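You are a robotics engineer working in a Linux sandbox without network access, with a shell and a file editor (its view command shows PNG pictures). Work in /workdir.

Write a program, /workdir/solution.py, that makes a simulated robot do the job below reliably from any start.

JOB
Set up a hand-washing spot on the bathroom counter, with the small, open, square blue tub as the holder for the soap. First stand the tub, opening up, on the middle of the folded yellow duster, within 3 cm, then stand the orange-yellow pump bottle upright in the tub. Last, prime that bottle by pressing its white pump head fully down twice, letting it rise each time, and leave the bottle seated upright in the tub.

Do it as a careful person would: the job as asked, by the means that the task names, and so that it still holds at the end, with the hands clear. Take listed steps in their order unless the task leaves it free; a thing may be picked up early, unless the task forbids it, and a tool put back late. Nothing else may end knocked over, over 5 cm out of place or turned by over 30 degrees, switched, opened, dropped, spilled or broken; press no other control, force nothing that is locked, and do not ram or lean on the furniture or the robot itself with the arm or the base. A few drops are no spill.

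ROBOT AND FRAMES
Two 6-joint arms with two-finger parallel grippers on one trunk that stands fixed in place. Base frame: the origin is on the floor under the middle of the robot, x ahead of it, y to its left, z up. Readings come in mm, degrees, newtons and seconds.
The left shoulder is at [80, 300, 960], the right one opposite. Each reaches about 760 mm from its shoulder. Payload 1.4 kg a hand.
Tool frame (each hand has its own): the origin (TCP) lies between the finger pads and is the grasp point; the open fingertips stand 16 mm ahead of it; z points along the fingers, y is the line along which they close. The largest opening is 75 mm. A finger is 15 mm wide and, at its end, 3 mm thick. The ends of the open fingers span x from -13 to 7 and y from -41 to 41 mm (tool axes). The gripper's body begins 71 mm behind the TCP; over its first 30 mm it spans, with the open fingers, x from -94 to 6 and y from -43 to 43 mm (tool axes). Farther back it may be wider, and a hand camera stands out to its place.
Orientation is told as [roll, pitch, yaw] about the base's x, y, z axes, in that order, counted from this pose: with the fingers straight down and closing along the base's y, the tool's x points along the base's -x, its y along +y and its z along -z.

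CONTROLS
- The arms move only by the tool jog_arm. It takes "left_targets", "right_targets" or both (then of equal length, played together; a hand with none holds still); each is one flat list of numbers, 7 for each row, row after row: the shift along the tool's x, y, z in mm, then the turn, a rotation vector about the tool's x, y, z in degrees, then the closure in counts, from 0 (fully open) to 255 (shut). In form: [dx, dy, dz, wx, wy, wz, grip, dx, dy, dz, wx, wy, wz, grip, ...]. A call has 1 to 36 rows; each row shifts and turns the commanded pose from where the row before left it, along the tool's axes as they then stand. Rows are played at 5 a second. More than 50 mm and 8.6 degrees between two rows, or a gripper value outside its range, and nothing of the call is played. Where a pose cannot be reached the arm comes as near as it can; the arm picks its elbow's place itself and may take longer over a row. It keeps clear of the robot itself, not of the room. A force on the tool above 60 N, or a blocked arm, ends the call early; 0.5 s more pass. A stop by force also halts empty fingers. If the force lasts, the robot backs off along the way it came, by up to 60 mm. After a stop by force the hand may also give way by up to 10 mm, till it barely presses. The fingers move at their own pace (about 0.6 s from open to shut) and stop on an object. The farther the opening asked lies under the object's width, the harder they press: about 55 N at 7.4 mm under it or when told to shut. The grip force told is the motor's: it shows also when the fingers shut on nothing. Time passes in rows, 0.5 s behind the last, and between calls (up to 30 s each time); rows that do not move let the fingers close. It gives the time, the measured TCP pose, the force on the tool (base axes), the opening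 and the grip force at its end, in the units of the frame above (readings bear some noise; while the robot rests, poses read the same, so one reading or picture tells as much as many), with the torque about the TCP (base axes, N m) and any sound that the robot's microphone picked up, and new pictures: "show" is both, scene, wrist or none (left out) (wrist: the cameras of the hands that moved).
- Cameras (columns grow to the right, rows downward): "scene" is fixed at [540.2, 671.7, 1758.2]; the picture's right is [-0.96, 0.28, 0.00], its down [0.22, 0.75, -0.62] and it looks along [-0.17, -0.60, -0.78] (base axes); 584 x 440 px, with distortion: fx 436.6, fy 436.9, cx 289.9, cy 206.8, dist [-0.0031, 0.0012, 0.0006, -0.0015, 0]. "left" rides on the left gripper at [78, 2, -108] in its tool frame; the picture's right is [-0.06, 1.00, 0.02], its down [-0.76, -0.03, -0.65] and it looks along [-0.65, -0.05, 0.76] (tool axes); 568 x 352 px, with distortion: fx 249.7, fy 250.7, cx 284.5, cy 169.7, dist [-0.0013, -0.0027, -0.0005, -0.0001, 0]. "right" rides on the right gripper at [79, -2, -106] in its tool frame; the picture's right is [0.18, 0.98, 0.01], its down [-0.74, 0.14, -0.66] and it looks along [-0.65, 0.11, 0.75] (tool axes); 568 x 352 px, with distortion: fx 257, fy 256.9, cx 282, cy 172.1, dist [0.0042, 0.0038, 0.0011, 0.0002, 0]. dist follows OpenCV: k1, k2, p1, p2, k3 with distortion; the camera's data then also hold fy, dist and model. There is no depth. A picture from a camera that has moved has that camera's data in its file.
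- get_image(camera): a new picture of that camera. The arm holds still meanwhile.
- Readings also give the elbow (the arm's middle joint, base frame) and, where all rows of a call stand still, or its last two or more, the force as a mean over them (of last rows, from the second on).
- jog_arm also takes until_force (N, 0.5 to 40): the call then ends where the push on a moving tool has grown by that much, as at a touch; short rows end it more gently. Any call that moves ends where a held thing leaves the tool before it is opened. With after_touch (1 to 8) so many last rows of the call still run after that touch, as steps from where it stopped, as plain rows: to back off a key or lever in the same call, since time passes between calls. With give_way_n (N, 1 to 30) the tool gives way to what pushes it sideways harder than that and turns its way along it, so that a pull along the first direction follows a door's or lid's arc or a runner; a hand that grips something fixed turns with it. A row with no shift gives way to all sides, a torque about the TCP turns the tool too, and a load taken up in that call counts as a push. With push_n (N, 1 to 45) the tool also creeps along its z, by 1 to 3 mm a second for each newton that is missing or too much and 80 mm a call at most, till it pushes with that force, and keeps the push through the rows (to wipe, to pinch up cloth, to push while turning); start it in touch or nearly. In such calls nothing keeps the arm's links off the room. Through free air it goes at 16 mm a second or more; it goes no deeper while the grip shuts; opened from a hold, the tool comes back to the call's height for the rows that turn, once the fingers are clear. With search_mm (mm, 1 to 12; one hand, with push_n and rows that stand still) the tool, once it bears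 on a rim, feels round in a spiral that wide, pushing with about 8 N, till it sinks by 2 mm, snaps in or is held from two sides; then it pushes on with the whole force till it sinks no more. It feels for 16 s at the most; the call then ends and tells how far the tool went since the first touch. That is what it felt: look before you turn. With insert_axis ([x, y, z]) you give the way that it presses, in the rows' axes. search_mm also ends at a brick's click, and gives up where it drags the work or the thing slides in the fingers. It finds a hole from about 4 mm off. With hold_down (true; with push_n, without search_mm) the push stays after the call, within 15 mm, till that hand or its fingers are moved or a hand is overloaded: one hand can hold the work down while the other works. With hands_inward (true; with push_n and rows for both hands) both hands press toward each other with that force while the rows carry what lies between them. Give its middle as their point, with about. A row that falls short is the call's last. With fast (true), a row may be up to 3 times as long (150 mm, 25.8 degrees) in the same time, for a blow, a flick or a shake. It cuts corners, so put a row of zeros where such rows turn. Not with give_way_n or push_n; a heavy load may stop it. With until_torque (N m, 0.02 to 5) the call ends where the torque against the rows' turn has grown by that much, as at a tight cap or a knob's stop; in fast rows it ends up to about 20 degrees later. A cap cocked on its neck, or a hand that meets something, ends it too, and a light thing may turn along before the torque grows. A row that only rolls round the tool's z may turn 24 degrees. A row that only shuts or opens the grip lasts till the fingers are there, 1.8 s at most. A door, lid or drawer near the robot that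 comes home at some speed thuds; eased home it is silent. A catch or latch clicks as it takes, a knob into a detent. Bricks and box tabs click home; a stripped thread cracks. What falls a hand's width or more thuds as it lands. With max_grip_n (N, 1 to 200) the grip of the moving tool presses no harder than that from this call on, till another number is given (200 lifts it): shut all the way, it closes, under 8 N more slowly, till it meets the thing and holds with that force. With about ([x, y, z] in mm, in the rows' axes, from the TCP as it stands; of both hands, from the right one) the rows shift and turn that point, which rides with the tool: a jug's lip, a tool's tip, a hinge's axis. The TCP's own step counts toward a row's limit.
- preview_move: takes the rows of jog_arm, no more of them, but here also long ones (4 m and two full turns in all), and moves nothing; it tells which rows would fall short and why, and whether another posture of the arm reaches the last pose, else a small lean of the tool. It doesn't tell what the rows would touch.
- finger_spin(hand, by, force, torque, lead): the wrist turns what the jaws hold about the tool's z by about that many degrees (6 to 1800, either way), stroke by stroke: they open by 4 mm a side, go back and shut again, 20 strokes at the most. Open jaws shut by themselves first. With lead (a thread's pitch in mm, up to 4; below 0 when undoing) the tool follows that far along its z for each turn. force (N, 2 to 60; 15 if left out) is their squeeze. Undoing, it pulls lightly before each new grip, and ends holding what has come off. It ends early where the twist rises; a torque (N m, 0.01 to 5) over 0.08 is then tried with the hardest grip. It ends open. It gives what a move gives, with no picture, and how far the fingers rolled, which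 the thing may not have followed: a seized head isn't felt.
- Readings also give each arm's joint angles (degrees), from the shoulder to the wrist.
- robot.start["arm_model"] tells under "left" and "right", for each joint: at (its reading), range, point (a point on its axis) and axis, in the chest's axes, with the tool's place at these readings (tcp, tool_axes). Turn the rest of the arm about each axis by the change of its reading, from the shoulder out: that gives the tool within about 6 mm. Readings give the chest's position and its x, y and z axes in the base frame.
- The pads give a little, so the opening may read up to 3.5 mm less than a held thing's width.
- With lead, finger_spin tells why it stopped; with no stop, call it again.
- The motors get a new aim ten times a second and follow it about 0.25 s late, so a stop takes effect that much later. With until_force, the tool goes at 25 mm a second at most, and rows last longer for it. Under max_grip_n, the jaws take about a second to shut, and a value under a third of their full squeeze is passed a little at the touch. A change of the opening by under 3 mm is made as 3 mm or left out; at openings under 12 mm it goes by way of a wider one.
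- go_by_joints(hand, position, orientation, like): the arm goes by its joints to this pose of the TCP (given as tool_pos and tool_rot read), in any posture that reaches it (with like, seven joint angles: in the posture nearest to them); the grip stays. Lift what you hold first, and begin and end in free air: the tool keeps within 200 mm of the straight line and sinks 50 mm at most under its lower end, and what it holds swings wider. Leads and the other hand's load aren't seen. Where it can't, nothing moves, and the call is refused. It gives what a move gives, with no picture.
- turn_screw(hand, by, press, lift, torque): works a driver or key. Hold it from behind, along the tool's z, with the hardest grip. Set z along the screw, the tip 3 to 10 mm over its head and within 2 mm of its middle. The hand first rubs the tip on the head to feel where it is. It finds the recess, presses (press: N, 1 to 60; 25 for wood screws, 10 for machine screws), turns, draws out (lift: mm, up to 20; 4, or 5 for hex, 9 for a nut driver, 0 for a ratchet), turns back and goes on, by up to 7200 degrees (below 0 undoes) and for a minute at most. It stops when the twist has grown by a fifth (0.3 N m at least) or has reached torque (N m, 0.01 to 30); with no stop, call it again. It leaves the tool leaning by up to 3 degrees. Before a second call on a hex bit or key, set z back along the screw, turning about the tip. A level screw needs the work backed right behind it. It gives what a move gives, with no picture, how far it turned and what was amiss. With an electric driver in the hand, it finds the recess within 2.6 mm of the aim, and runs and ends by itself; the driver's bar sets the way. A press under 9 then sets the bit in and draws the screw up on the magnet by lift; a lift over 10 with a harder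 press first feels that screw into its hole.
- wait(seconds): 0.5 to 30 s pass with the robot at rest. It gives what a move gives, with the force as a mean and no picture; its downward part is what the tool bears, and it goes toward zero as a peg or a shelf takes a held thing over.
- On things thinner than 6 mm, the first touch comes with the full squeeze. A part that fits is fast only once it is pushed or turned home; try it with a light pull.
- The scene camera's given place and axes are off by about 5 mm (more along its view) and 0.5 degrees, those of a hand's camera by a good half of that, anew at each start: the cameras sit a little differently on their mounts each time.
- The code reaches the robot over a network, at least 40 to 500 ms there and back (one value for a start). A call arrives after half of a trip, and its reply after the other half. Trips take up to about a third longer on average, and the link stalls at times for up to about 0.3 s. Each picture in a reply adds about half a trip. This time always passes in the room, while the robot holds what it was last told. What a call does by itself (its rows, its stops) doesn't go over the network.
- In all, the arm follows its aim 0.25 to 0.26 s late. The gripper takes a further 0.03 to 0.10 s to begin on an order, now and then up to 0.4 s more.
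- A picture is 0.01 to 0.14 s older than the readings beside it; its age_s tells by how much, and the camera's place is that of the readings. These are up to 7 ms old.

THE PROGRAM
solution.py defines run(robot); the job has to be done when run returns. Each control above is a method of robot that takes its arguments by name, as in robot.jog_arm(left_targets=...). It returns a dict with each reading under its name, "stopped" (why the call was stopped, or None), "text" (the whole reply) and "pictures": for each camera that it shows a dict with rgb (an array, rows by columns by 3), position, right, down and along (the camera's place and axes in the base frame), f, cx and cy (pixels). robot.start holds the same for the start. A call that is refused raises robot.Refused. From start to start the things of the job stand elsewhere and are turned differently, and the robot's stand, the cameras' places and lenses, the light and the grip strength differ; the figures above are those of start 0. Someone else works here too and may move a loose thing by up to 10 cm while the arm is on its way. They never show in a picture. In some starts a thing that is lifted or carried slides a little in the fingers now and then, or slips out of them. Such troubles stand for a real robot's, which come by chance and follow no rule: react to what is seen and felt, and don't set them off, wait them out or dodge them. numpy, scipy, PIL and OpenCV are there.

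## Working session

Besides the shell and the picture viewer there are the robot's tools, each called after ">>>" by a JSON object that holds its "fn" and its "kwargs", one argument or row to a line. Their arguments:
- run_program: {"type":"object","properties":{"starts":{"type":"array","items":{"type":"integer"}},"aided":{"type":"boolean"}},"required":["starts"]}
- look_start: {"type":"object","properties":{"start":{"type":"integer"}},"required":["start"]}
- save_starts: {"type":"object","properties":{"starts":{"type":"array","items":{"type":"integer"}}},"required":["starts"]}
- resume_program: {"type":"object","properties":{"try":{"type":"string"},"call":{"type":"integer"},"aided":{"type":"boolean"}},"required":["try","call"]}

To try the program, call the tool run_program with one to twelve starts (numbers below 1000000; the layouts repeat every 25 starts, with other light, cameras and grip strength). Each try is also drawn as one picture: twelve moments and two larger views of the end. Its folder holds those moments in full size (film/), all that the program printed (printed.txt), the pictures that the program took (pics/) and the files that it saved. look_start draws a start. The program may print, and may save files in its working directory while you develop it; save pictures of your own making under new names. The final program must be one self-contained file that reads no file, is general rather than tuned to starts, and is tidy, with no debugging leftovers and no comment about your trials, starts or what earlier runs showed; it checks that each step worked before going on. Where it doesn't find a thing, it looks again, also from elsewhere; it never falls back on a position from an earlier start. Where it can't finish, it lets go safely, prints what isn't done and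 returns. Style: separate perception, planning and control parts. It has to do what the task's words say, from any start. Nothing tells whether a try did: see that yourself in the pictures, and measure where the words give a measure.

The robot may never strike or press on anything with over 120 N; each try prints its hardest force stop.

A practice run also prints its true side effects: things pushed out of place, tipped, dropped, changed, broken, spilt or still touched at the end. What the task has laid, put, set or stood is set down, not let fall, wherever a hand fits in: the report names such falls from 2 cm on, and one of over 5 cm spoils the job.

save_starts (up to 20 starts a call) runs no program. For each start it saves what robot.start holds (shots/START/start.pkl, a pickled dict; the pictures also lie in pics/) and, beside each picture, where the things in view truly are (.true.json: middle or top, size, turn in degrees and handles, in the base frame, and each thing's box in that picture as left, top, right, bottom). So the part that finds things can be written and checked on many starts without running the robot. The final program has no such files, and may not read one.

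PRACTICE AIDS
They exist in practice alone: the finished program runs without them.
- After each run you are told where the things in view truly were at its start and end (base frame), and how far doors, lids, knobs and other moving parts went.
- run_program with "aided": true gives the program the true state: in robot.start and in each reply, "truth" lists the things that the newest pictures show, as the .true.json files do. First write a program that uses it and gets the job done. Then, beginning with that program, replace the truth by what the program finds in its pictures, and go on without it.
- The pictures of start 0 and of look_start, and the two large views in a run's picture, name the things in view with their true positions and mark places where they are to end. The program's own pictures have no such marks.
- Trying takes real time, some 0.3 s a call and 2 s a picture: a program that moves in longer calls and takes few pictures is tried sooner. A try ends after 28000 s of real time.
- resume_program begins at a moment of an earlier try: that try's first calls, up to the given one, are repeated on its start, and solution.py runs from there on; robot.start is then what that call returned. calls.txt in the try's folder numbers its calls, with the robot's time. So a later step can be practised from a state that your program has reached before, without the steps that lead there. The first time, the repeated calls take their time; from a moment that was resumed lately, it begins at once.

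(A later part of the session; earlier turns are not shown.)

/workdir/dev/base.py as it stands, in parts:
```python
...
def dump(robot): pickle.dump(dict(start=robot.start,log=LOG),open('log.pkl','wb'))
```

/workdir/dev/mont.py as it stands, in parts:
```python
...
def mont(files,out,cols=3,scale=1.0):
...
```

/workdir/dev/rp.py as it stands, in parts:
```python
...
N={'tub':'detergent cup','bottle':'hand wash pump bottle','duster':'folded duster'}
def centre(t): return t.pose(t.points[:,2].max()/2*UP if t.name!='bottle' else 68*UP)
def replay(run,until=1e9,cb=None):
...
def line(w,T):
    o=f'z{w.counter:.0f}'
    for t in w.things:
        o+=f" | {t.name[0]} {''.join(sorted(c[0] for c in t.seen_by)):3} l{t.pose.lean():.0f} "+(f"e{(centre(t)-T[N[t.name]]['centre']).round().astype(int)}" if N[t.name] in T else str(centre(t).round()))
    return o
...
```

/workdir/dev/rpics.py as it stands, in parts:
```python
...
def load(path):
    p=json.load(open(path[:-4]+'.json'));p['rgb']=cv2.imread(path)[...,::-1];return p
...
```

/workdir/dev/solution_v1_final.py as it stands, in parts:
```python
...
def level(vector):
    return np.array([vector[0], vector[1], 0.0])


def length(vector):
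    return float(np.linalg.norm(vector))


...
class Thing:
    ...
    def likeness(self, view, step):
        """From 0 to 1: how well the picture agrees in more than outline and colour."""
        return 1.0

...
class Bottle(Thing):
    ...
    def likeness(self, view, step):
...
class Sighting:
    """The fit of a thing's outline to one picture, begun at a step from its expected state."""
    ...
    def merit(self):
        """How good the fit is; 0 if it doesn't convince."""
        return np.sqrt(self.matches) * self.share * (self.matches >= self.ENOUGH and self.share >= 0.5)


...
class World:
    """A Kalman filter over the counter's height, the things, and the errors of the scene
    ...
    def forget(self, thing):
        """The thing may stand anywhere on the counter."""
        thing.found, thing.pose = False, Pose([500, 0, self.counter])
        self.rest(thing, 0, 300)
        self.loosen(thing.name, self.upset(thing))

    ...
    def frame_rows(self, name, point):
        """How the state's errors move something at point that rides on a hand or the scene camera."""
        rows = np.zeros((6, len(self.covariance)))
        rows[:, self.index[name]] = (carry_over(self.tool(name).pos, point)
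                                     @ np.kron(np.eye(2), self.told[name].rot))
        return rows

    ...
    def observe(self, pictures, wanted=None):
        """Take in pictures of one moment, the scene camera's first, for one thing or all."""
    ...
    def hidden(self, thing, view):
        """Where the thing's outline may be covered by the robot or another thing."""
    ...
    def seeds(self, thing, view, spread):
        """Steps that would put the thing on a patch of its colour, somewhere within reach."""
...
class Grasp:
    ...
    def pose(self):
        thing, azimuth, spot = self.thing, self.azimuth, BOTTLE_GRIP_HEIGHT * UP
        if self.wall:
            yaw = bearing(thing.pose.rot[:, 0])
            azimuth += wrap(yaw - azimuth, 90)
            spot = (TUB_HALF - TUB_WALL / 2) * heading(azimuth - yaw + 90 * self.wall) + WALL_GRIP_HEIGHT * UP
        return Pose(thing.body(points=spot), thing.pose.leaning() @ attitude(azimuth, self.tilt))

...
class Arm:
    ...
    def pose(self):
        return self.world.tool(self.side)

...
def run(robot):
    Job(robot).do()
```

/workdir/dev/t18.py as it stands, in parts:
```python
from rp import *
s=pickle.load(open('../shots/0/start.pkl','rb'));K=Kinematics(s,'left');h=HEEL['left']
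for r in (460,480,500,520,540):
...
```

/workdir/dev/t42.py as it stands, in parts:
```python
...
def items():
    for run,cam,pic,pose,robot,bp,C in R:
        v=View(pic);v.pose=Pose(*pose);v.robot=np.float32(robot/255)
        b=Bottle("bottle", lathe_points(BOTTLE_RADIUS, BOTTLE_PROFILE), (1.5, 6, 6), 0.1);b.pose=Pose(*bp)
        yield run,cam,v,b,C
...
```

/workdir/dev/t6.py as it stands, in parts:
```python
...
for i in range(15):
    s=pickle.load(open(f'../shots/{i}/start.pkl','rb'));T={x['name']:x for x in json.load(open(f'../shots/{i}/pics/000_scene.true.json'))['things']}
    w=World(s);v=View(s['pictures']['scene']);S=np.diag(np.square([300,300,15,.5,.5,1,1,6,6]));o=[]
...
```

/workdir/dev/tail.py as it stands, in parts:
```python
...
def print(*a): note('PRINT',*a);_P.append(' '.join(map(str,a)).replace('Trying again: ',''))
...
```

View /workdir/v/m.png

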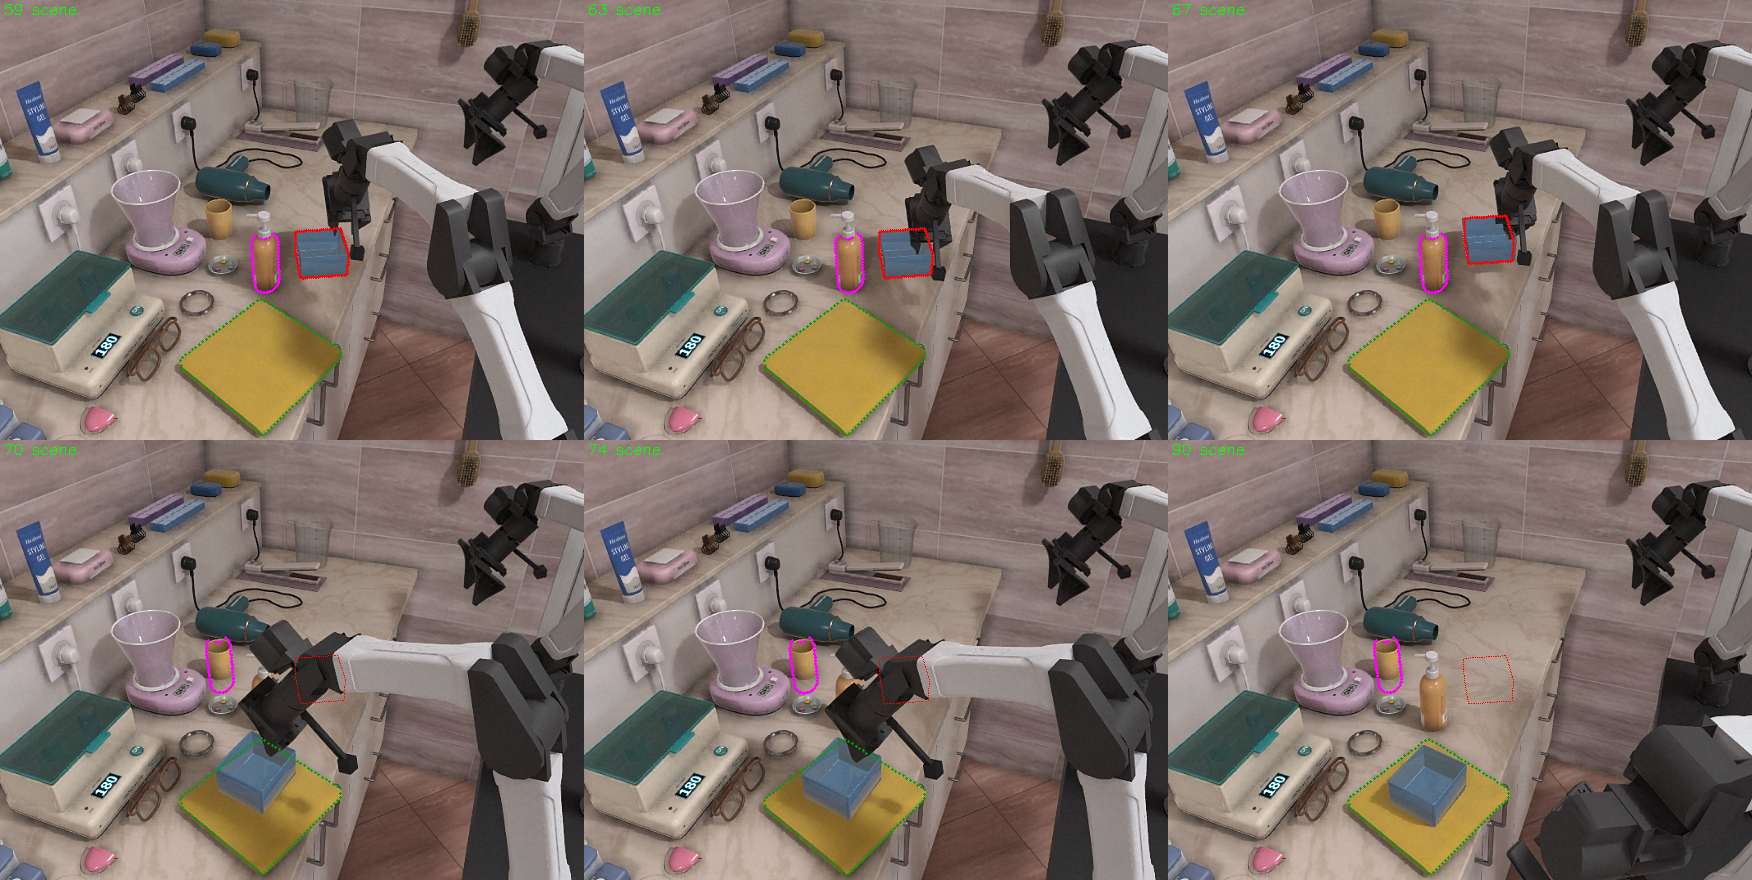

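>>> {"fn": "save_starts", "kwargs": {
  "starts": [15,16,17,18,19,20,21,22,23,24,40,41,42,43,44,45,46,47,48,49]
}}

```text
shots/15: start.pkl, pics/000_scene.true.json, pics/000_right.true.json, pics/000_left.true.json
shots/16: start.pkl, pics/000_scene.true.json, pics/000_right.true.json, pics/000_left.true.json
shots/17: start.pkl, pics/000_scene.true.json, pics/000_right.true.json, pics/000_left.true.json
shots/18: start.pkl, pics/000_scene.true.json, pics/000_right.true.json, pics/000_left.true.json
shots/19: start.pkl, pics/000_scene.true.json, pics/000_right.true.json, pics/000_left.true.json
shots/20: start.pkl, pics/000_scene.true.json, pics/000_right.true.json, pics/000_left.true.json
shots/21: start.pkl, pics/000_scene.true.json, pics/000_right.true.json, pics/000_left.true.json
shots/22: start.pkl, pics/000_scene.true.json, pics/000_right.true.json, pics/000_left.true.json
shots/23: start.pkl, pics/000_scene.true.json, pics/000_right.true.json, pics/000_left.true.json
shots/24: start.pkl, pics/000_scene.true.json, pics/000_right.true.json, pics/000_left.true.json
shots/40: start.pkl, pics/000_scene.true.json, pics/000_right.true.json, pics/000_left.true.json
shots/41: start.pkl, pics/000_scene.true.json, pics/000_right.true.json, pics/000_left.true.json
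shots/42: start.pkl, pics/000_scene.true.json, pics/000_right.true.json, pics/000_left.true.json
shots/43: start.pkl, pics/000_scene.true.json, pics/000_right.true.json, pics/000_left.true.json
shots/44: start.pkl, pics/000_scene.true.json, pics/000_right.true.json, pics/000_left.true.json
shots/45: start.pkl, pics/000_scene.true.json, pics/000_right.true.json, pics/000_left.true.json
shots/46: start.pkl, pics/000_scene.true.json, pics/000_right.true.json, pics/000_left.true.json
shots/47: start.pkl, pics/000_scene.true.json, pics/000_right.true.json, pics/000_left.true.json
shots/48: start.pkl, pics/000_scene.true.json, pics/000_right.true.json, pics/000_left.true.json
shots/49: start.pkl, pics/000_scene.true.json, pics/000_right.true.json, pics/000_left.true.json
```

>>> {"fn": "save_starts", "kwargs": {
  "starts": [65,66,67,68,69,70,71,72,73,74,90,91,92,93,94,95,96,97,98,99]
}}

```text
shots/65: start.pkl, pics/000_scene.true.json, pics/000_right.true.json, pics/000_left.true.json
shots/66: start.pkl, pics/000_scene.true.json, pics/000_right.true.json, pics/000_left.true.json
shots/67: start.pkl, pics/000_scene.true.json, pics/000_right.true.json, pics/000_left.true.json
shots/68: start.pkl, pics/000_scene.true.json, pics/000_right.true.json, pics/000_left.true.json
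shots/69: start.pkl, pics/000_scene.true.json, pics/000_right.true.json, pics/000_left.true.json
shots/70: start.pkl, pics/000_scene.true.json, pics/000_right.true.json, pics/000_left.true.json
shots/71: start.pkl, pics/000_scene.true.json, pics/000_right.true.json, pics/000_left.true.json
shots/72: start.pkl, pics/000_scene.true.json, pics/000_right.true.json, pics/000_left.true.json
shots/73: start.pkl, pics/000_scene.true.json, pics/000_right.true.json, pics/000_left.true.json
shots/74: start.pkl, pics/000_scene.true.json, pics/000_right.true.json, pics/000_left.true.json
shots/90: start.pkl, pics/000_scene.true.json, pics/000_right.true.json, pics/000_left.true.json
shots/91: start.pkl, pics/000_scene.true.json, pics/000_right.true.json, pics/000_left.true.json
shots/92: start.pkl, pics/000_scene.true.json, pics/000_right.true.json, pics/000_left.true.json
shots/93: start.pkl, pics/000_scene.true.json, pics/000_right.true.json, pics/000_left.true.json
shots/94: start.pkl, pics/000_scene.true.json, pics/000_right.true.json, pics/000_left.true.json
shots/95: start.pkl, pics/000_scene.true.json, pics/000_right.true.json, pics/000_left.true.json
shots/96: start.pkl, pics/000_scene.true.json, pics/000_right.true.json, pics/000_left.true.json
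shots/97: start.pkl, pics/000_scene.true.json, pics/000_right.true.json, pics/000_left.true.json
shots/98: start.pkl, pics/000_scene.true.json, pics/000_right.true.json, pics/000_left.true.json
shots/99: start.pkl, pics/000_scene.true.json, pics/000_right.true.json, pics/000_left.true.json
```

```bash
cd /workdir/dev && ls -t *.py | head -20; ls ../shots | sort -n | tr '\n' ' '; echo; grep -l likeness t*.py; cat ed.py mont.py sm.py
```

```text
rpics.py
solution_v1_final.py
p3_control.py
p2_planning.py
p1_perception.py
p0_head.py
inj3.py
t49.py
inj2.py
inj1.py
t48.py
t47.py
t46.py
t34.py
p1_v3.py
t45.py
t44.py
t43.py
t42.py
t41.py
0 1 2 3 4 5 6 7 8 9 10 11 12 13 14 15 16 17 18 19 20 21 22 23 24 40 41 42 43 44 45 46 47 48 49 65 66 67 68 69 70 71 72 73 74 90 91 92 93 94 95 96 97 98 99 
t35.py
t40.py
t42.py
t43.py
t44.py
t6.py
class F:
    def __init__(s,f): s.f='/workdir/dev/'+f;s.s=open(s.f).read()
    def __enter__(s): return s
    def __exit__(s,t,*a):
        if t is None: open(s.f,'w').write(s.s)
    def rp(s,a,b):
        assert s.s.count(a)==1,(s.s.count(a),a)
        s.s=s.s.replace(a,b)
    def span(s,a,b,new):
        i=s.s.index(a);j=s.s.index(b,i+1) if b else len(s.s);s.s=s.s[:i]+new+s.s[j:]
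import sys,cv2,numpy as np,os
def mont(files,out,cols=3,scale=1.0):
    ims=[]
    for f in files:
        im=cv2.imread(f) if isinstance(f,str) else f
        if isinstance(f,str):
            if 'scene' not in f and 'film' not in f: im=np.ascontiguousarray(im[::-1,::-1])
            im=cv2.resize(im,None,fx=scale,fy=scale,interpolation=cv2.INTER_CUBIC if scale>1 else cv2.INTER_AREA)
            cv2.putText(im,os.path.basename(f)[:-4],(3,14),0,0.5,(0,255,0),1)
        ims.append(im)
    h=max(i.shape[0] for i in ims);w=max(i.shape[1] for i in ims)
    n=-(-len(ims)//cols);M=np.zeros((n*h,cols*w,3),np.uint8)
    for k,i in enumerate(ims): M[k//cols*h:k//cols*h+i.shape[0],k%cols*w:k%cols*w+i.shape[1]]=i
    cv2.imwrite(out,M)
if __name__=='__main__': mont(sys.argv[3:],'/workdir/v/m.png',int(sys.argv[1]),float(sys.argv[2]))
# summary of aided runs: presses, placement, minimal margins
import sys,re,pickle,glob,numpy as np
for pat in sys.argv[1:]:
  for d in sorted(glob.glob(f'/workdir/runs/{pat}*')):
    t=open(d+'/notes.txt').read();o=d.split('/')[-1]+' '+' '.join(re.findall(r"presser \('(\w)\w+', (\d+)",t)[0] if 'presser' in t else [])
    for part in t.split('touched')[1:]:
        part=re.split(r'stroke\n|TROUBLE',part)[0]
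        H=[(np.array(a.split(),float),float(f.split()[2]),b,l) for a,f,b,l in re.findall(r'heel \[(.*?)\] f \[(.*?)\].*now (\S+) L (\S+)',part)]
        H=[h for h in H if h[0][2]<175]
        if H: o+=f" | n{len(H)} full{sum(h[2]!='None' and float(h[2])>11.8 for h in H)} z{min(h[0][2] for h in H):.1f} off{max(np.hypot(*h[0][:2]) for h in H):.1f} f{max(h[1] for h in H):.0f} L{max(h[3] for h in H)}"
    o+=' | down '+' '.join(re.findall(r'lower_onto.* (\S+) t ',t))+' | loose '+''.join(x[0] for x in re.findall(r'loosen (\w+)',t))+' | cpu '+re.findall(r'cpu (\d+)',t)[0]
    print(o,[x[:60] for x in re.findall(r'!! (.*)',t)][:3] or '')
```

```bash
cd /workdir/dev && for f in t42.py t43.py t44.py; do echo "--- $f"; cat $f; done; python - <<'EOF'
from mont import mont
mont([f'/workdir/shots/{s}/pics/000_scene.png' for s in range(15,25)]+['/workdir/shots/42/pics/000_scene.png','/workdir/shots/67/pics/000_scene.png'],'/workdir/v/m.png',4,0.8)
EOF
```

```text
--- t42.py
from rp import *
R=pickle.load(open('cand.pkl','rb'))
def items():
    for run,cam,pic,pose,robot,bp,C in R:
        v=View(pic);v.pose=Pose(*pose);v.robot=np.float32(robot/255)
        b=Bottle("bottle", lathe_points(BOTTLE_RADIUS, BOTTLE_PROFILE), (1.5, 6, 6), 0.1);b.pose=Pose(*bp)
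        yield run,cam,v,b,C
if __name__=='__main__':
    o={}
    for run,cam,v,b,C in items():
        s=''
        for true in(1,0):
            c=[(b.likeness(v,st)*np.sqrt(m)*sh,b.likeness(v,st),m,sh) for st,m,sh,d in C if (d<35)==true]
            s+=(' %.2f/%2d/%.2f'%max(c)[1:]) if c else ' '+'-'*12
        o[run]=o.get(run,'')+' |'+s
    for k in o: print(k[9:].ljust(3),o[k])
--- t43.py
from t42 import *
A={0:[],1:[]}
for run,cam,v,b,C in items():
    for true in(1,0):
        c=[(b.likeness(v,st)*np.sqrt(m)*sh,b.likeness(v,st),m,sh,i) for i,(st,m,sh,d) in enumerate(C) if (d<35)==true and m>=36]
        if not c: continue
        _,lk,m,sh,i=max(c);st=C[i][0]
        p=v.project(b.body(st,np.outer((0,170),UP)));mid=p.mean(0);h=length(p[1]-p[0])*0.75;k=220/(2*h)
        sg=1 if cam=='scene' else -1
        M=np.array([[sg*k,0,70-sg*k*mid[0]],[0,sg*k,110-sg*k*mid[1]]])
        im=cv2.warpAffine(np.ascontiguousarray(v.rgb[...,::-1]).astype('uint8'),M,(140,220),flags=cv2.INTER_CUBIC)
        for q in np.r_[b.outline(v,st)[1][::3],v.project(b.body(st,np.outer((128,135,161,168),UP)))]: cv2.circle(im,tuple(np.int32(M@[*q,1])),0,(255,0,255),-1)
        cv2.putText(im,f'{run[9:]}{cam[0]} {lk:.2f} {sh:.2f}',(2,12),0,0.45,(0,255,0),1)
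        A[true].append((lk if true else -lk,cam=='scene',len(A[true]),im))
ims=[]
for t in(1,0):
    for sc in(True,False): ims+=[x[3] for x in sorted(A[t],key=lambda x:x[:3]) if x[1]==sc][:12]
mont(ims,'/workdir/v/m.png',12)
--- t44.py
from t42 import *
F=[]
for run,cam,v,b,C in items():
    seen=[]
    for st,m,sh,d in C:
        if m<36 or any(length(st[:3]-s[:3])<2 for s in seen): continue
        seen.append(st)
        def ax(image,heights,u):
            px=v.project(b.body(st,np.outer(heights,UP)))[None]
            un=(sample(v.robot,px)>0.4)|~v.inside(px)
            return np.where(un,u,sample(image,px)).mean()
        yel=np.maximum(v.colour['bottle'],v.colour['duster'])
        spots,px,nm=b.outline(v,st);e,g=v.find_edges('bottle',px,nm,3);z=b.nominal(st,spots)[:,2]
        vis=sample(v.robot,px[:,None]+nm[:,None]*np.array([-1,2,4])[:,None]).max(1)<0.4
        ms=np.linalg.norm(e-px,axis=1)
        def sh_(sel,tol): sel=sel&vis;return ((sel&g&(ms<tol)).sum()+1.5)/(sel.sum()+2)
        F.append((run[9:]+cam[0],cam=='scene',d<35,dict(lk=b.likeness(v,st),m=m,sh=sh,top=ax(v.white,(128,131,135,161,165,168),0.5),col=ax(1-yel,(122,124,126,128),0.7),
          orange=ax(ramp(v.hue,6,20),range(60,105,3),0.8),foot=ax(np.maximum.reduce([v.white,v.colour['bottle'],v.colour['tub']]),range(0,40,4),0.8),
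          sho=sh_(z>102,1),sho7=sh_(z>102,0.7),sho15=sh_(z>102,1.5),ft=sh_(z<12,1.5),all7=sh_(z>36,0.7),all1=sh_(z>36,1),al7=sh_(z>-5,0.7))))
pickle.dump(F,open('feat.pkl','wb'))
np.set_printoptions(precision=2)
for sc in(1,0):
    print('scene' if sc else 'hand',[sum(f[1]==sc and f[2]==t for f in F) for t in(1,0)])
    best={}
    for f in F:
        if f[1]==sc and f[2] and (f[0] not in best or f[3]['m']*f[3]['sh']**2>best[f[0]][3]['m']*best[f[0]][3]['sh']**2): best[f[0]]=f
    for k in F[0][3]:
        a=[f[3][k] for f in best.values()];c=[f[3][k] for f in F if f[1]==sc and not f[2]]
        print(f'  {k:7} true',np.percentile(a,(0,5,25,50)),'false',np.percentile(c,(50,75,95,100)))
```

View /workdir/v/m.png

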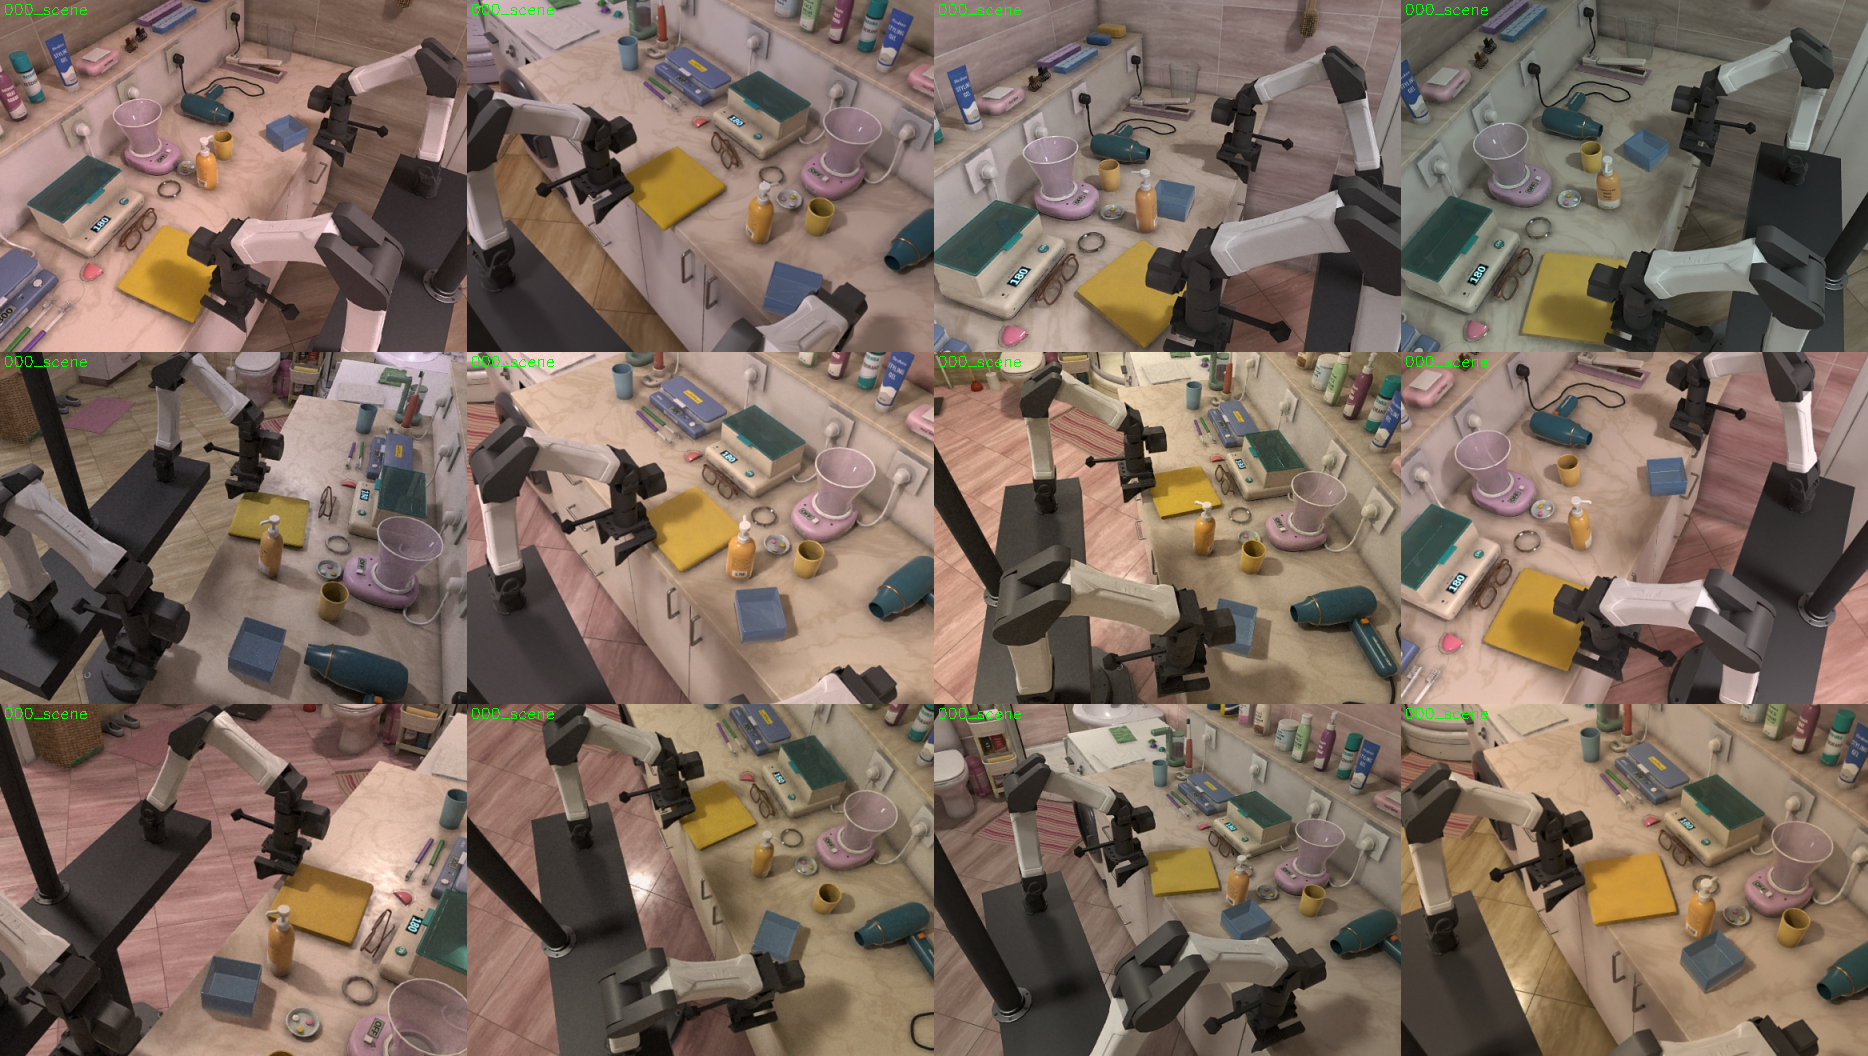

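```bash
cd /workdir/dev && cmp ../solution.py solution_v1_final.py && grep -l "cand.pkl" t*.py && cat t41.py && python t44.py
```

```text
t41.py
t42.py
# candidates for a forgotten bottle at the first survey -> cand.pkl
from rp import *
import glob,copy
from multiprocessing import Pool
def one(run):
    out=[]
    try: s,L,EV=pickle.load(open(f'/workdir/runs/{run}/log.pkl','rb'))
    except Exception: return out
    obs=[i for i,n,a,T in EV if n=='observe' and len(a[0])==3]
    if not obs or obs[0]>6: return out
    def cb(w,i,p,T):
        if i!=obs[0]: return
        true=np.array(T[N['bottle']]['centre'])
        v=w.views;w.views={};w2=copy.deepcopy(w);w.views=v
        w2.forget(w2.bottle);b=w2.bottle;b.stretch*=0
        for cam in p:
            view=v[cam]
            rows=np.zeros((9,len(w2.covariance)));rows[:,w2.index['bottle']]=np.eye(9);rows[:6]-=w2.frame_rows(cam,b.pose.pos)
            loose=rows@w2.covariance@rows.T+np.diag(np.square([0.6]*6+[1.5,1.2,1.2]))
            hid=w2.hidden(b,view);wide=(12,12,8,5,3,3) if cam=='scene' else (30,20,12,8,5,3,3)
            C=[]
            for st in w2.seeds(b,view,loose):
                f=Sighting(view,b,hid,np.linalg.inv(loose),st,wide)
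                if f.merit(): C.append((f.step,f.matches,f.share,length(level(b.pose.pos+f.step[:3]-true))))
            out.append((run,cam,p[cam],(view.pose.pos,view.pose.rot),np.uint8(255*view.robot),(b.pose.pos,b.pose.rot),C))
    try: replay(run,obs[0],cb=cb)
    except Exception as e: print(run,repr(e))
    return out
runs={}
for d in sorted(glob.glob('/workdir/runs/0*')):
    r=d.split('/')[-1]
    if r[:3] not in('021','022','019','015','014'): runs[r[4:]]=r
cv2.setNumThreads(1)
with Pool(2) as p: R=sum(p.map(one,list(runs.values()),1),[])
pickle.dump(R,open('cand.pkl','wb'));print(len(R))
scene [66, 56]
  lk      true [0.51 0.57 0.69 0.8 ] false [0.05 0.13 0.27 0.32]
  m       true [45.   52.85 61.75 72.  ] false [49. 53. 56. 60.]
  sh      true [0.71 0.75 0.84 0.88] false [0.73 0.8  0.84 0.85]
  top     true [0.42 0.59 0.79 0.96] false [0.   0.25 0.38 0.47]
  col     true [1. 1. 1. 1.] false [0.16 0.63 0.97 1.  ]
  orange  true [0.6  0.77 0.91 1.  ] false [0.69 0.83 0.98 1.  ]
  foot    true [0.33 0.55 0.76 0.91] false [0.76 0.9  0.98 1.  ]
  sho     true [0.4  0.67 0.81 0.88] false [0.53 0.58 0.65 0.68]
  sho7    true [0.35 0.55 0.67 0.8 ] false [0.4  0.51 0.63 0.66]
  sho15   true [0.52 0.72 0.85 0.93] false [0.58 0.64 0.7  0.75]
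  ft      true [0.05 0.05 0.23 0.48] false [0.05 0.08 0.39 0.96]
  all7    true [0.53 0.59 0.74 0.84] false [0.53 0.62 0.67 0.74]
  all1    true [0.63 0.72 0.84 0.91] false [0.65 0.72 0.79 0.81]
  al7     true [0.34 0.46 0.55 0.61] false [0.36 0.4  0.46 0.48]
hand [55, 19]
  lk      true [0.25 0.36 0.46 0.56] false [0.05 0.06 0.08 0.09]
  m       true [36.  38.7 45.  57. ] false [42.  53.  57.1 58. ]
  sh      true [0.72 0.77 0.88 0.95] false [0.65 0.67 0.7  0.72]
  top     true [0.33 0.39 0.5  0.5 ] false [0.23 0.31 0.56 0.98]
  col     true [0.37 0.7  0.7  0.93] false [1. 1. 1. 1.]
  orange  true [0.55 0.72 0.87 0.99] false [0.84 0.92 0.97 0.99]
  foot    true [0.23 0.37 0.58 1.  ] false [0.81 0.95 1.   1.  ]
  sho     true [0.5  0.59 0.81 0.94] false [0.11 0.11 0.11 0.11]
  sho7    true [0.3  0.56 0.75 0.9 ] false [0.11 0.11 0.11 0.11]
  sho15   true [0.5  0.7  0.9  0.94] false [0.11 0.11 0.11 0.11]
  ft      true [0.6  0.67 0.78 0.83] false [0.98 0.98 0.98 0.98]
  all7    true [0.56 0.64 0.75 0.8 ] false [0.38 0.42 0.49 0.49]
  all1    true [0.68 0.73 0.81 0.91] false [0.44 0.45 0.49 0.51]
  al7     true [0.54 0.57 0.65 0.73] false [0.55 0.58 0.63 0.63]
```

```bash
cd /workdir/dev && cat > t50.py <<'EOF'
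# all bottle candidates (true and false) in the scene views of the saved starts and through logged runs
from rp import *
import glob,copy,json
from multiprocessing import Pool
def cands(w,cam,true,tag,pic):
    v=w.views;w.views={};w2=copy.deepcopy(w);w.views=v;view=v[cam]
    w2.forget(w2.bottle);b=w2.bottle;b.stretch*=0
    rows=np.zeros((9,len(w2.covariance)));rows[:,w2.index['bottle']]=np.eye(9);rows[:6]-=w2.frame_rows(cam,b.pose.pos)
    loose=rows@w2.covariance@rows.T+np.diag(np.square([0.6]*6+[1.5,1.2,1.2]))
    hid=w2.hidden(b,view);wide=(12,12,8,5,3,3) if cam=='scene' else (30,20,12,8,5,3,3);C=[]
    for st in w2.seeds(b,view,loose):
        f=Sighting(view,b,hid,np.linalg.inv(loose),st,wide)
        if f.merit(): C.append((f.step,f.matches,f.share,length(level(b.pose.pos+f.step[:3]-true))))
    worst=max([b.likeness(view,c[0]) for c in C if c[3]>=35 and c[1]>=36],default=0)
    return worst,(tag,cam,pic,(view.pose.pos,view.pose.rot),np.uint8(255*view.robot),(b.pose.pos,b.pose.rot),C)
def shot(d):
    s=pickle.load(open(d+'/start.pkl','rb'));T=json.load(open(d+'/pics/000_scene.true.json'))
    T=T if isinstance(T,list) else T['things'];T={x['name']:x for x in T}
    w=World(s);w.observe({'scene':s['pictures']['scene']})
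    if N['bottle'] not in T: print(d,'no bottle in view',line(w,T));return []
    e=[length(level(centre(t)-T[N[t.name]]['centre'])) if t.found and N[t.name] in T else -1 for t in w.things]
    if max(e)>35 or min(e)<0: print(d,line(w,T))
    return [cands(w,'scene',np.array(T[N['bottle']]['centre']),'sho_start'+d.split('/')[-1],s['pictures']['scene'])[1]]
def one(run):
    if run[0]=='/': return shot(run)
    out=[]
    class Stop(Exception): pass
    def cb(w,i,p,T):
        if w.bottle.holder: raise Stop
        if i<4 or 'scene' not in p or T[N['bottle']]['tilt']>20: return
        for cam in p:
            k,r=cands(w,cam,np.array(T[N['bottle']]['centre']),f'{run}:{i}',p[cam])
            if k>0.25: out.append((k,r))
    try: replay(run,cb=cb)
    except Stop: pass
    except Exception as e: print(run,repr(e))
    return [r for k,r in sorted(out,key=lambda x:-x[0])[:3]]
jobs=sorted(glob.glob('/workdir/shots/*'))+[d.split('/')[-1] for pat in('020','023','026','031') for d in sorted(glob.glob(f'/workdir/runs/{pat}*'))]
cv2.setNumThreads(1)
with Pool(2) as p: R=sum(p.map(one,jobs,1),[])
pickle.dump(R,open('cand2.pkl','wb'));print(len(R))
EOF
export OMP_NUM_THREADS=1 OPENBLAS_NUM_THREADS=1; time timeout 570 python t50.py
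```

```text
/workdir/shots/69 z856 | d s   l0 e[ -4  38 -28] | t s   l0 e[  5  26 -28] | b s   l0 e[  0  28 -28]
/workdir/shots/71 z880 | d s   l0 e[-1 -6  6] | t     l0 e[  7 234   6] | b s   l0 e[ 0 -2  6]
/workdir/shots/73 z829 | d s   l0 e[ 22  21 -51] | t s   l0 e[ 22  19 -51] | b s   l0 e[ 26  24 -50]
/workdir/shots/48 z886 | d s   l0 e[-4 12  6] | t     l0 e[ 8 76  6] | b s   l0 e[-1 18  7]
76
real	1m49.424s
user	3m23.690s
sys	0m3.159s
```

```bash
cd /workdir/dev && sed -i "s/^R=pickle.load(open('cand.pkl','rb'))/R=pickle.load(open('cand.pkl','rb'))+pickle.load(open('cand2.pkl','rb'))/" t42.py && python t44.py && python - <<'EOF'
import pickle
F=pickle.load(open('/workdir/dev/feat.pkl','rb'))
for f in sorted([f for f in F if not f[2]],key=lambda f:-f[3]['lk'])[:16]: print(f[0],{k:round(float(v),2) for k,v in f[3].items()})
EOF
python t43.py
```

```text
scene [148, 126]
  lk      true [0.34 0.52 0.67 0.82] false [0.07 0.24 0.39 0.54]
  m       true [45. 57. 65. 73.] false [50.   53.   57.75 64.  ]
  sh      true [0.61 0.76 0.84 0.89] false [0.75 0.81 0.85 0.88]
  top     true [0.42 0.51 0.76 0.95] false [0.01 0.26 0.44 0.75]
  col     true [1. 1. 1. 1.] false [0.29 0.9  0.99 1.  ]
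  orange  true [0.55 0.7  0.91 1.  ] false [0.7  0.88 0.98 1.  ]
  foot    true [0.33 0.49 0.74 0.91] false [0.76 0.91 0.99 1.  ]
  sho     true [0.4  0.59 0.8  0.88] false [0.53 0.58 0.67 0.79]
  sho7    true [0.28 0.48 0.68 0.8 ] false [0.39 0.48 0.61 0.66]
  sho15   true [0.4  0.64 0.85 0.93] false [0.6  0.66 0.74 0.88]
  ft      true [0.05 0.05 0.37 0.54] false [0.05 0.1  0.84 0.98]
  all7    true [0.47 0.57 0.73 0.83] false [0.55 0.63 0.72 0.78]
  all1    true [0.62 0.71 0.84 0.92] false [0.68 0.74 0.8  0.86]
  al7     true [0.36 0.46 0.56 0.63] false [0.37 0.41 0.48 0.56]
hand [55, 19]
  lk      true [0.25 0.36 0.46 0.56] false [0.05 0.06 0.08 0.09]
  m       true [36.  38.7 45.  57. ] false [42.  53.  57.1 58. ]
  sh      true [0.72 0.77 0.88 0.95] false [0.65 0.67 0.7  0.72]
  top     true [0.33 0.39 0.5  0.5 ] false [0.23 0.31 0.56 0.98]
  col     true [0.37 0.7  0.7  0.93] false [1. 1. 1. 1.]
  orange  true [0.55 0.72 0.87 0.99] false [0.84 0.92 0.97 0.99]
  foot    true [0.23 0.37 0.58 1.  ] false [0.81 0.95 1.   1.  ]
  sho     true [0.5  0.59 0.81 0.94] false [0.11 0.11 0.11 0.11]
  sho7    true [0.3  0.56 0.75 0.9 ] false [0.11 0.11 0.11 0.11]
  sho15   true [0.5  0.7  0.9  0.94] false [0.11 0.11 0.11 0.11]
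  ft      true [0.6  0.67 0.78 0.83] false [0.98 0.98 0.98 0.98]
  all7    true [0.56 0.64 0.75 0.8 ] false [0.38 0.42 0.49 0.49]
  all1    true [0.68 0.73 0.81 0.91] false [0.44 0.45 0.49 0.51]
  al7     true [0.54 0.57 0.65 0.73] false [0.55 0.58 0.63 0.63]
73s {'lk': 0.54, 'm': 64.0, 'sh': 0.69, 'top': 0.75, 'col': 1.0, 'orange': 0.7, 'foot': 1.0, 'sho': 0.79, 'sho7': 0.55, 'sho15': 0.88, 'ft': 0.14, 'all7': 0.74, 'all1': 0.86, 'al7': 0.55}
114:76s {'lk': 0.5, 'm': 41.0, 'sh': 0.59, 'top': 0.49, 'col': 1.0, 'orange': 0.99, 'foot': 0.92, 'sho': 0.62, 'sho7': 0.47, 'sho15': 0.68, 'ft': 0.2, 'all7': 0.38, 'all1': 0.51, 'al7': 0.24}
17:18s {'lk': 0.42, 'm': 50.0, 'sh': 0.77, 'top': 0.4, 'col': 0.96, 'orange': 0.94, 'foot': 0.5, 'sho': 0.45, 'sho7': 0.39, 'sho15': 0.66, 'ft': 0.05, 'all7': 0.58, 'all1': 0.69, 'al7': 0.34}
17:21s {'lk': 0.41, 'm': 53.0, 'sh': 0.82, 'top': 0.42, 'col': 0.96, 'orange': 0.91, 'foot': 0.56, 'sho': 0.39, 'sho7': 0.39, 'sho15': 0.66, 'ft': 0.05, 'all7': 0.72, 'all1': 0.72, 'al7': 0.46}
17:67s {'lk': 0.4, 'm': 52.0, 'sh': 0.8, 'top': 0.36, 'col': 0.96, 'orange': 0.93, 'foot': 0.54, 'sho': 0.45, 'sho7': 0.39, 'sho15': 0.66, 'ft': 0.05, 'all7': 0.62, 'all1': 0.74, 'al7': 0.37}
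77:39s {'lk': 0.4, 'm': 37.0, 'sh': 0.65, 'top': 0.31, 'col': 0.96, 'orange': 0.86, 'foot': 0.83, 'sho': 0.68, 'sho7': 0.5, 'sho15': 0.74, 'ft': 0.06, 'all7': 0.37, 'all1': 0.55, 'al7': 0.22}
100:26s {'lk': 0.4, 'm': 52.0, 'sh': 0.88, 'top': 0.2, 'col': 0.98, 'orange': 0.88, 'foot': 0.64, 'sho': 0.61, 'sho7': 0.55, 'sho15': 0.76, 'ft': 0.05, 'all7': 0.74, 'all1': 0.81, 'al7': 0.45}
77:17s {'lk': 0.36, 'm': 37.0, 'sh': 0.65, 'top': 0.17, 'col': 0.97, 'orange': 0.85, 'foot': 0.84, 'sho': 0.56, 'sho7': 0.44, 'sho15': 0.74, 'ft': 0.06, 'all7': 0.43, 'all1': 0.59, 'al7': 0.25}
77:13s {'lk': 0.35, 'm': 40.0, 'sh': 0.69, 'top': 0.15, 'col': 0.96, 'orange': 0.86, 'foot': 0.85, 'sho': 0.56, 'sho7': 0.44, 'sho15': 0.74, 'ft': 0.06, 'all7': 0.43, 'all1': 0.59, 'al7': 0.25}
100:12s {'lk': 0.35, 'm': 50.0, 'sh': 0.85, 'top': 0.38, 'col': 0.97, 'orange': 0.72, 'foot': 0.62, 'sho': 0.61, 'sho7': 0.45, 'sho15': 0.71, 'ft': 0.05, 'all7': 0.71, 'all1': 0.81, 'al7': 0.42}
17s {'lk': 0.34, 'm': 54.0, 'sh': 0.84, 'top': 0.35, 'col': 0.93, 'orange': 0.92, 'foot': 0.61, 'sho': 0.53, 'sho7': 0.38, 'sho15': 0.57, 'ft': 0.05, 'all7': 0.62, 'all1': 0.78, 'al7': 0.38}
100:72s {'lk': 0.33, 'm': 47.0, 'sh': 0.8, 'top': 0.37, 'col': 1.0, 'orange': 0.74, 'foot': 0.65, 'sho': 0.5, 'sho7': 0.39, 'sho15': 0.66, 'ft': 0.07, 'all7': 0.66, 'all1': 0.73, 'al7': 0.41}
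77s {'lk': 0.32, 'm': 39.0, 'sh': 0.68, 'top': 0.09, 'col': 0.97, 'orange': 0.83, 'foot': 0.8, 'sho': 0.56, 'sho7': 0.44, 'sho15': 0.74, 'ft': 0.06, 'all7': 0.41, 'all1': 0.55, 'al7': 0.24}
50s {'lk': 0.31, 'm': 46.0, 'sh': 0.73, 'top': 0.47, 'col': 0.59, 'orange': 0.99, 'foot': 0.6, 'sho': 0.5, 'sho7': 0.45, 'sho15': 0.6, 'ft': 0.05, 'all7': 0.62, 'all1': 0.67, 'al7': 0.37}
59:26s {'lk': 0.28, 'm': 53.0, 'sh': 0.75, 'top': 0.43, 'col': 0.71, 'orange': 0.78, 'foot': 0.92, 'sho': 0.6, 'sho7': 0.55, 'sho15': 0.64, 'ft': 0.05, 'all7': 0.74, 'all1': 0.77, 'al7': 0.49}
86:59s {'lk': 0.28, 'm': 53.0, 'sh': 0.67, 'top': 0.0, 'col': 0.98, 'orange': 0.99, 'foot': 0.99, 'sho': 0.33, 'sho7': 0.28, 'sho15': 0.57, 'ft': 0.09, 'all7': 0.53, 'all1': 0.71, 'al7': 0.38}
```

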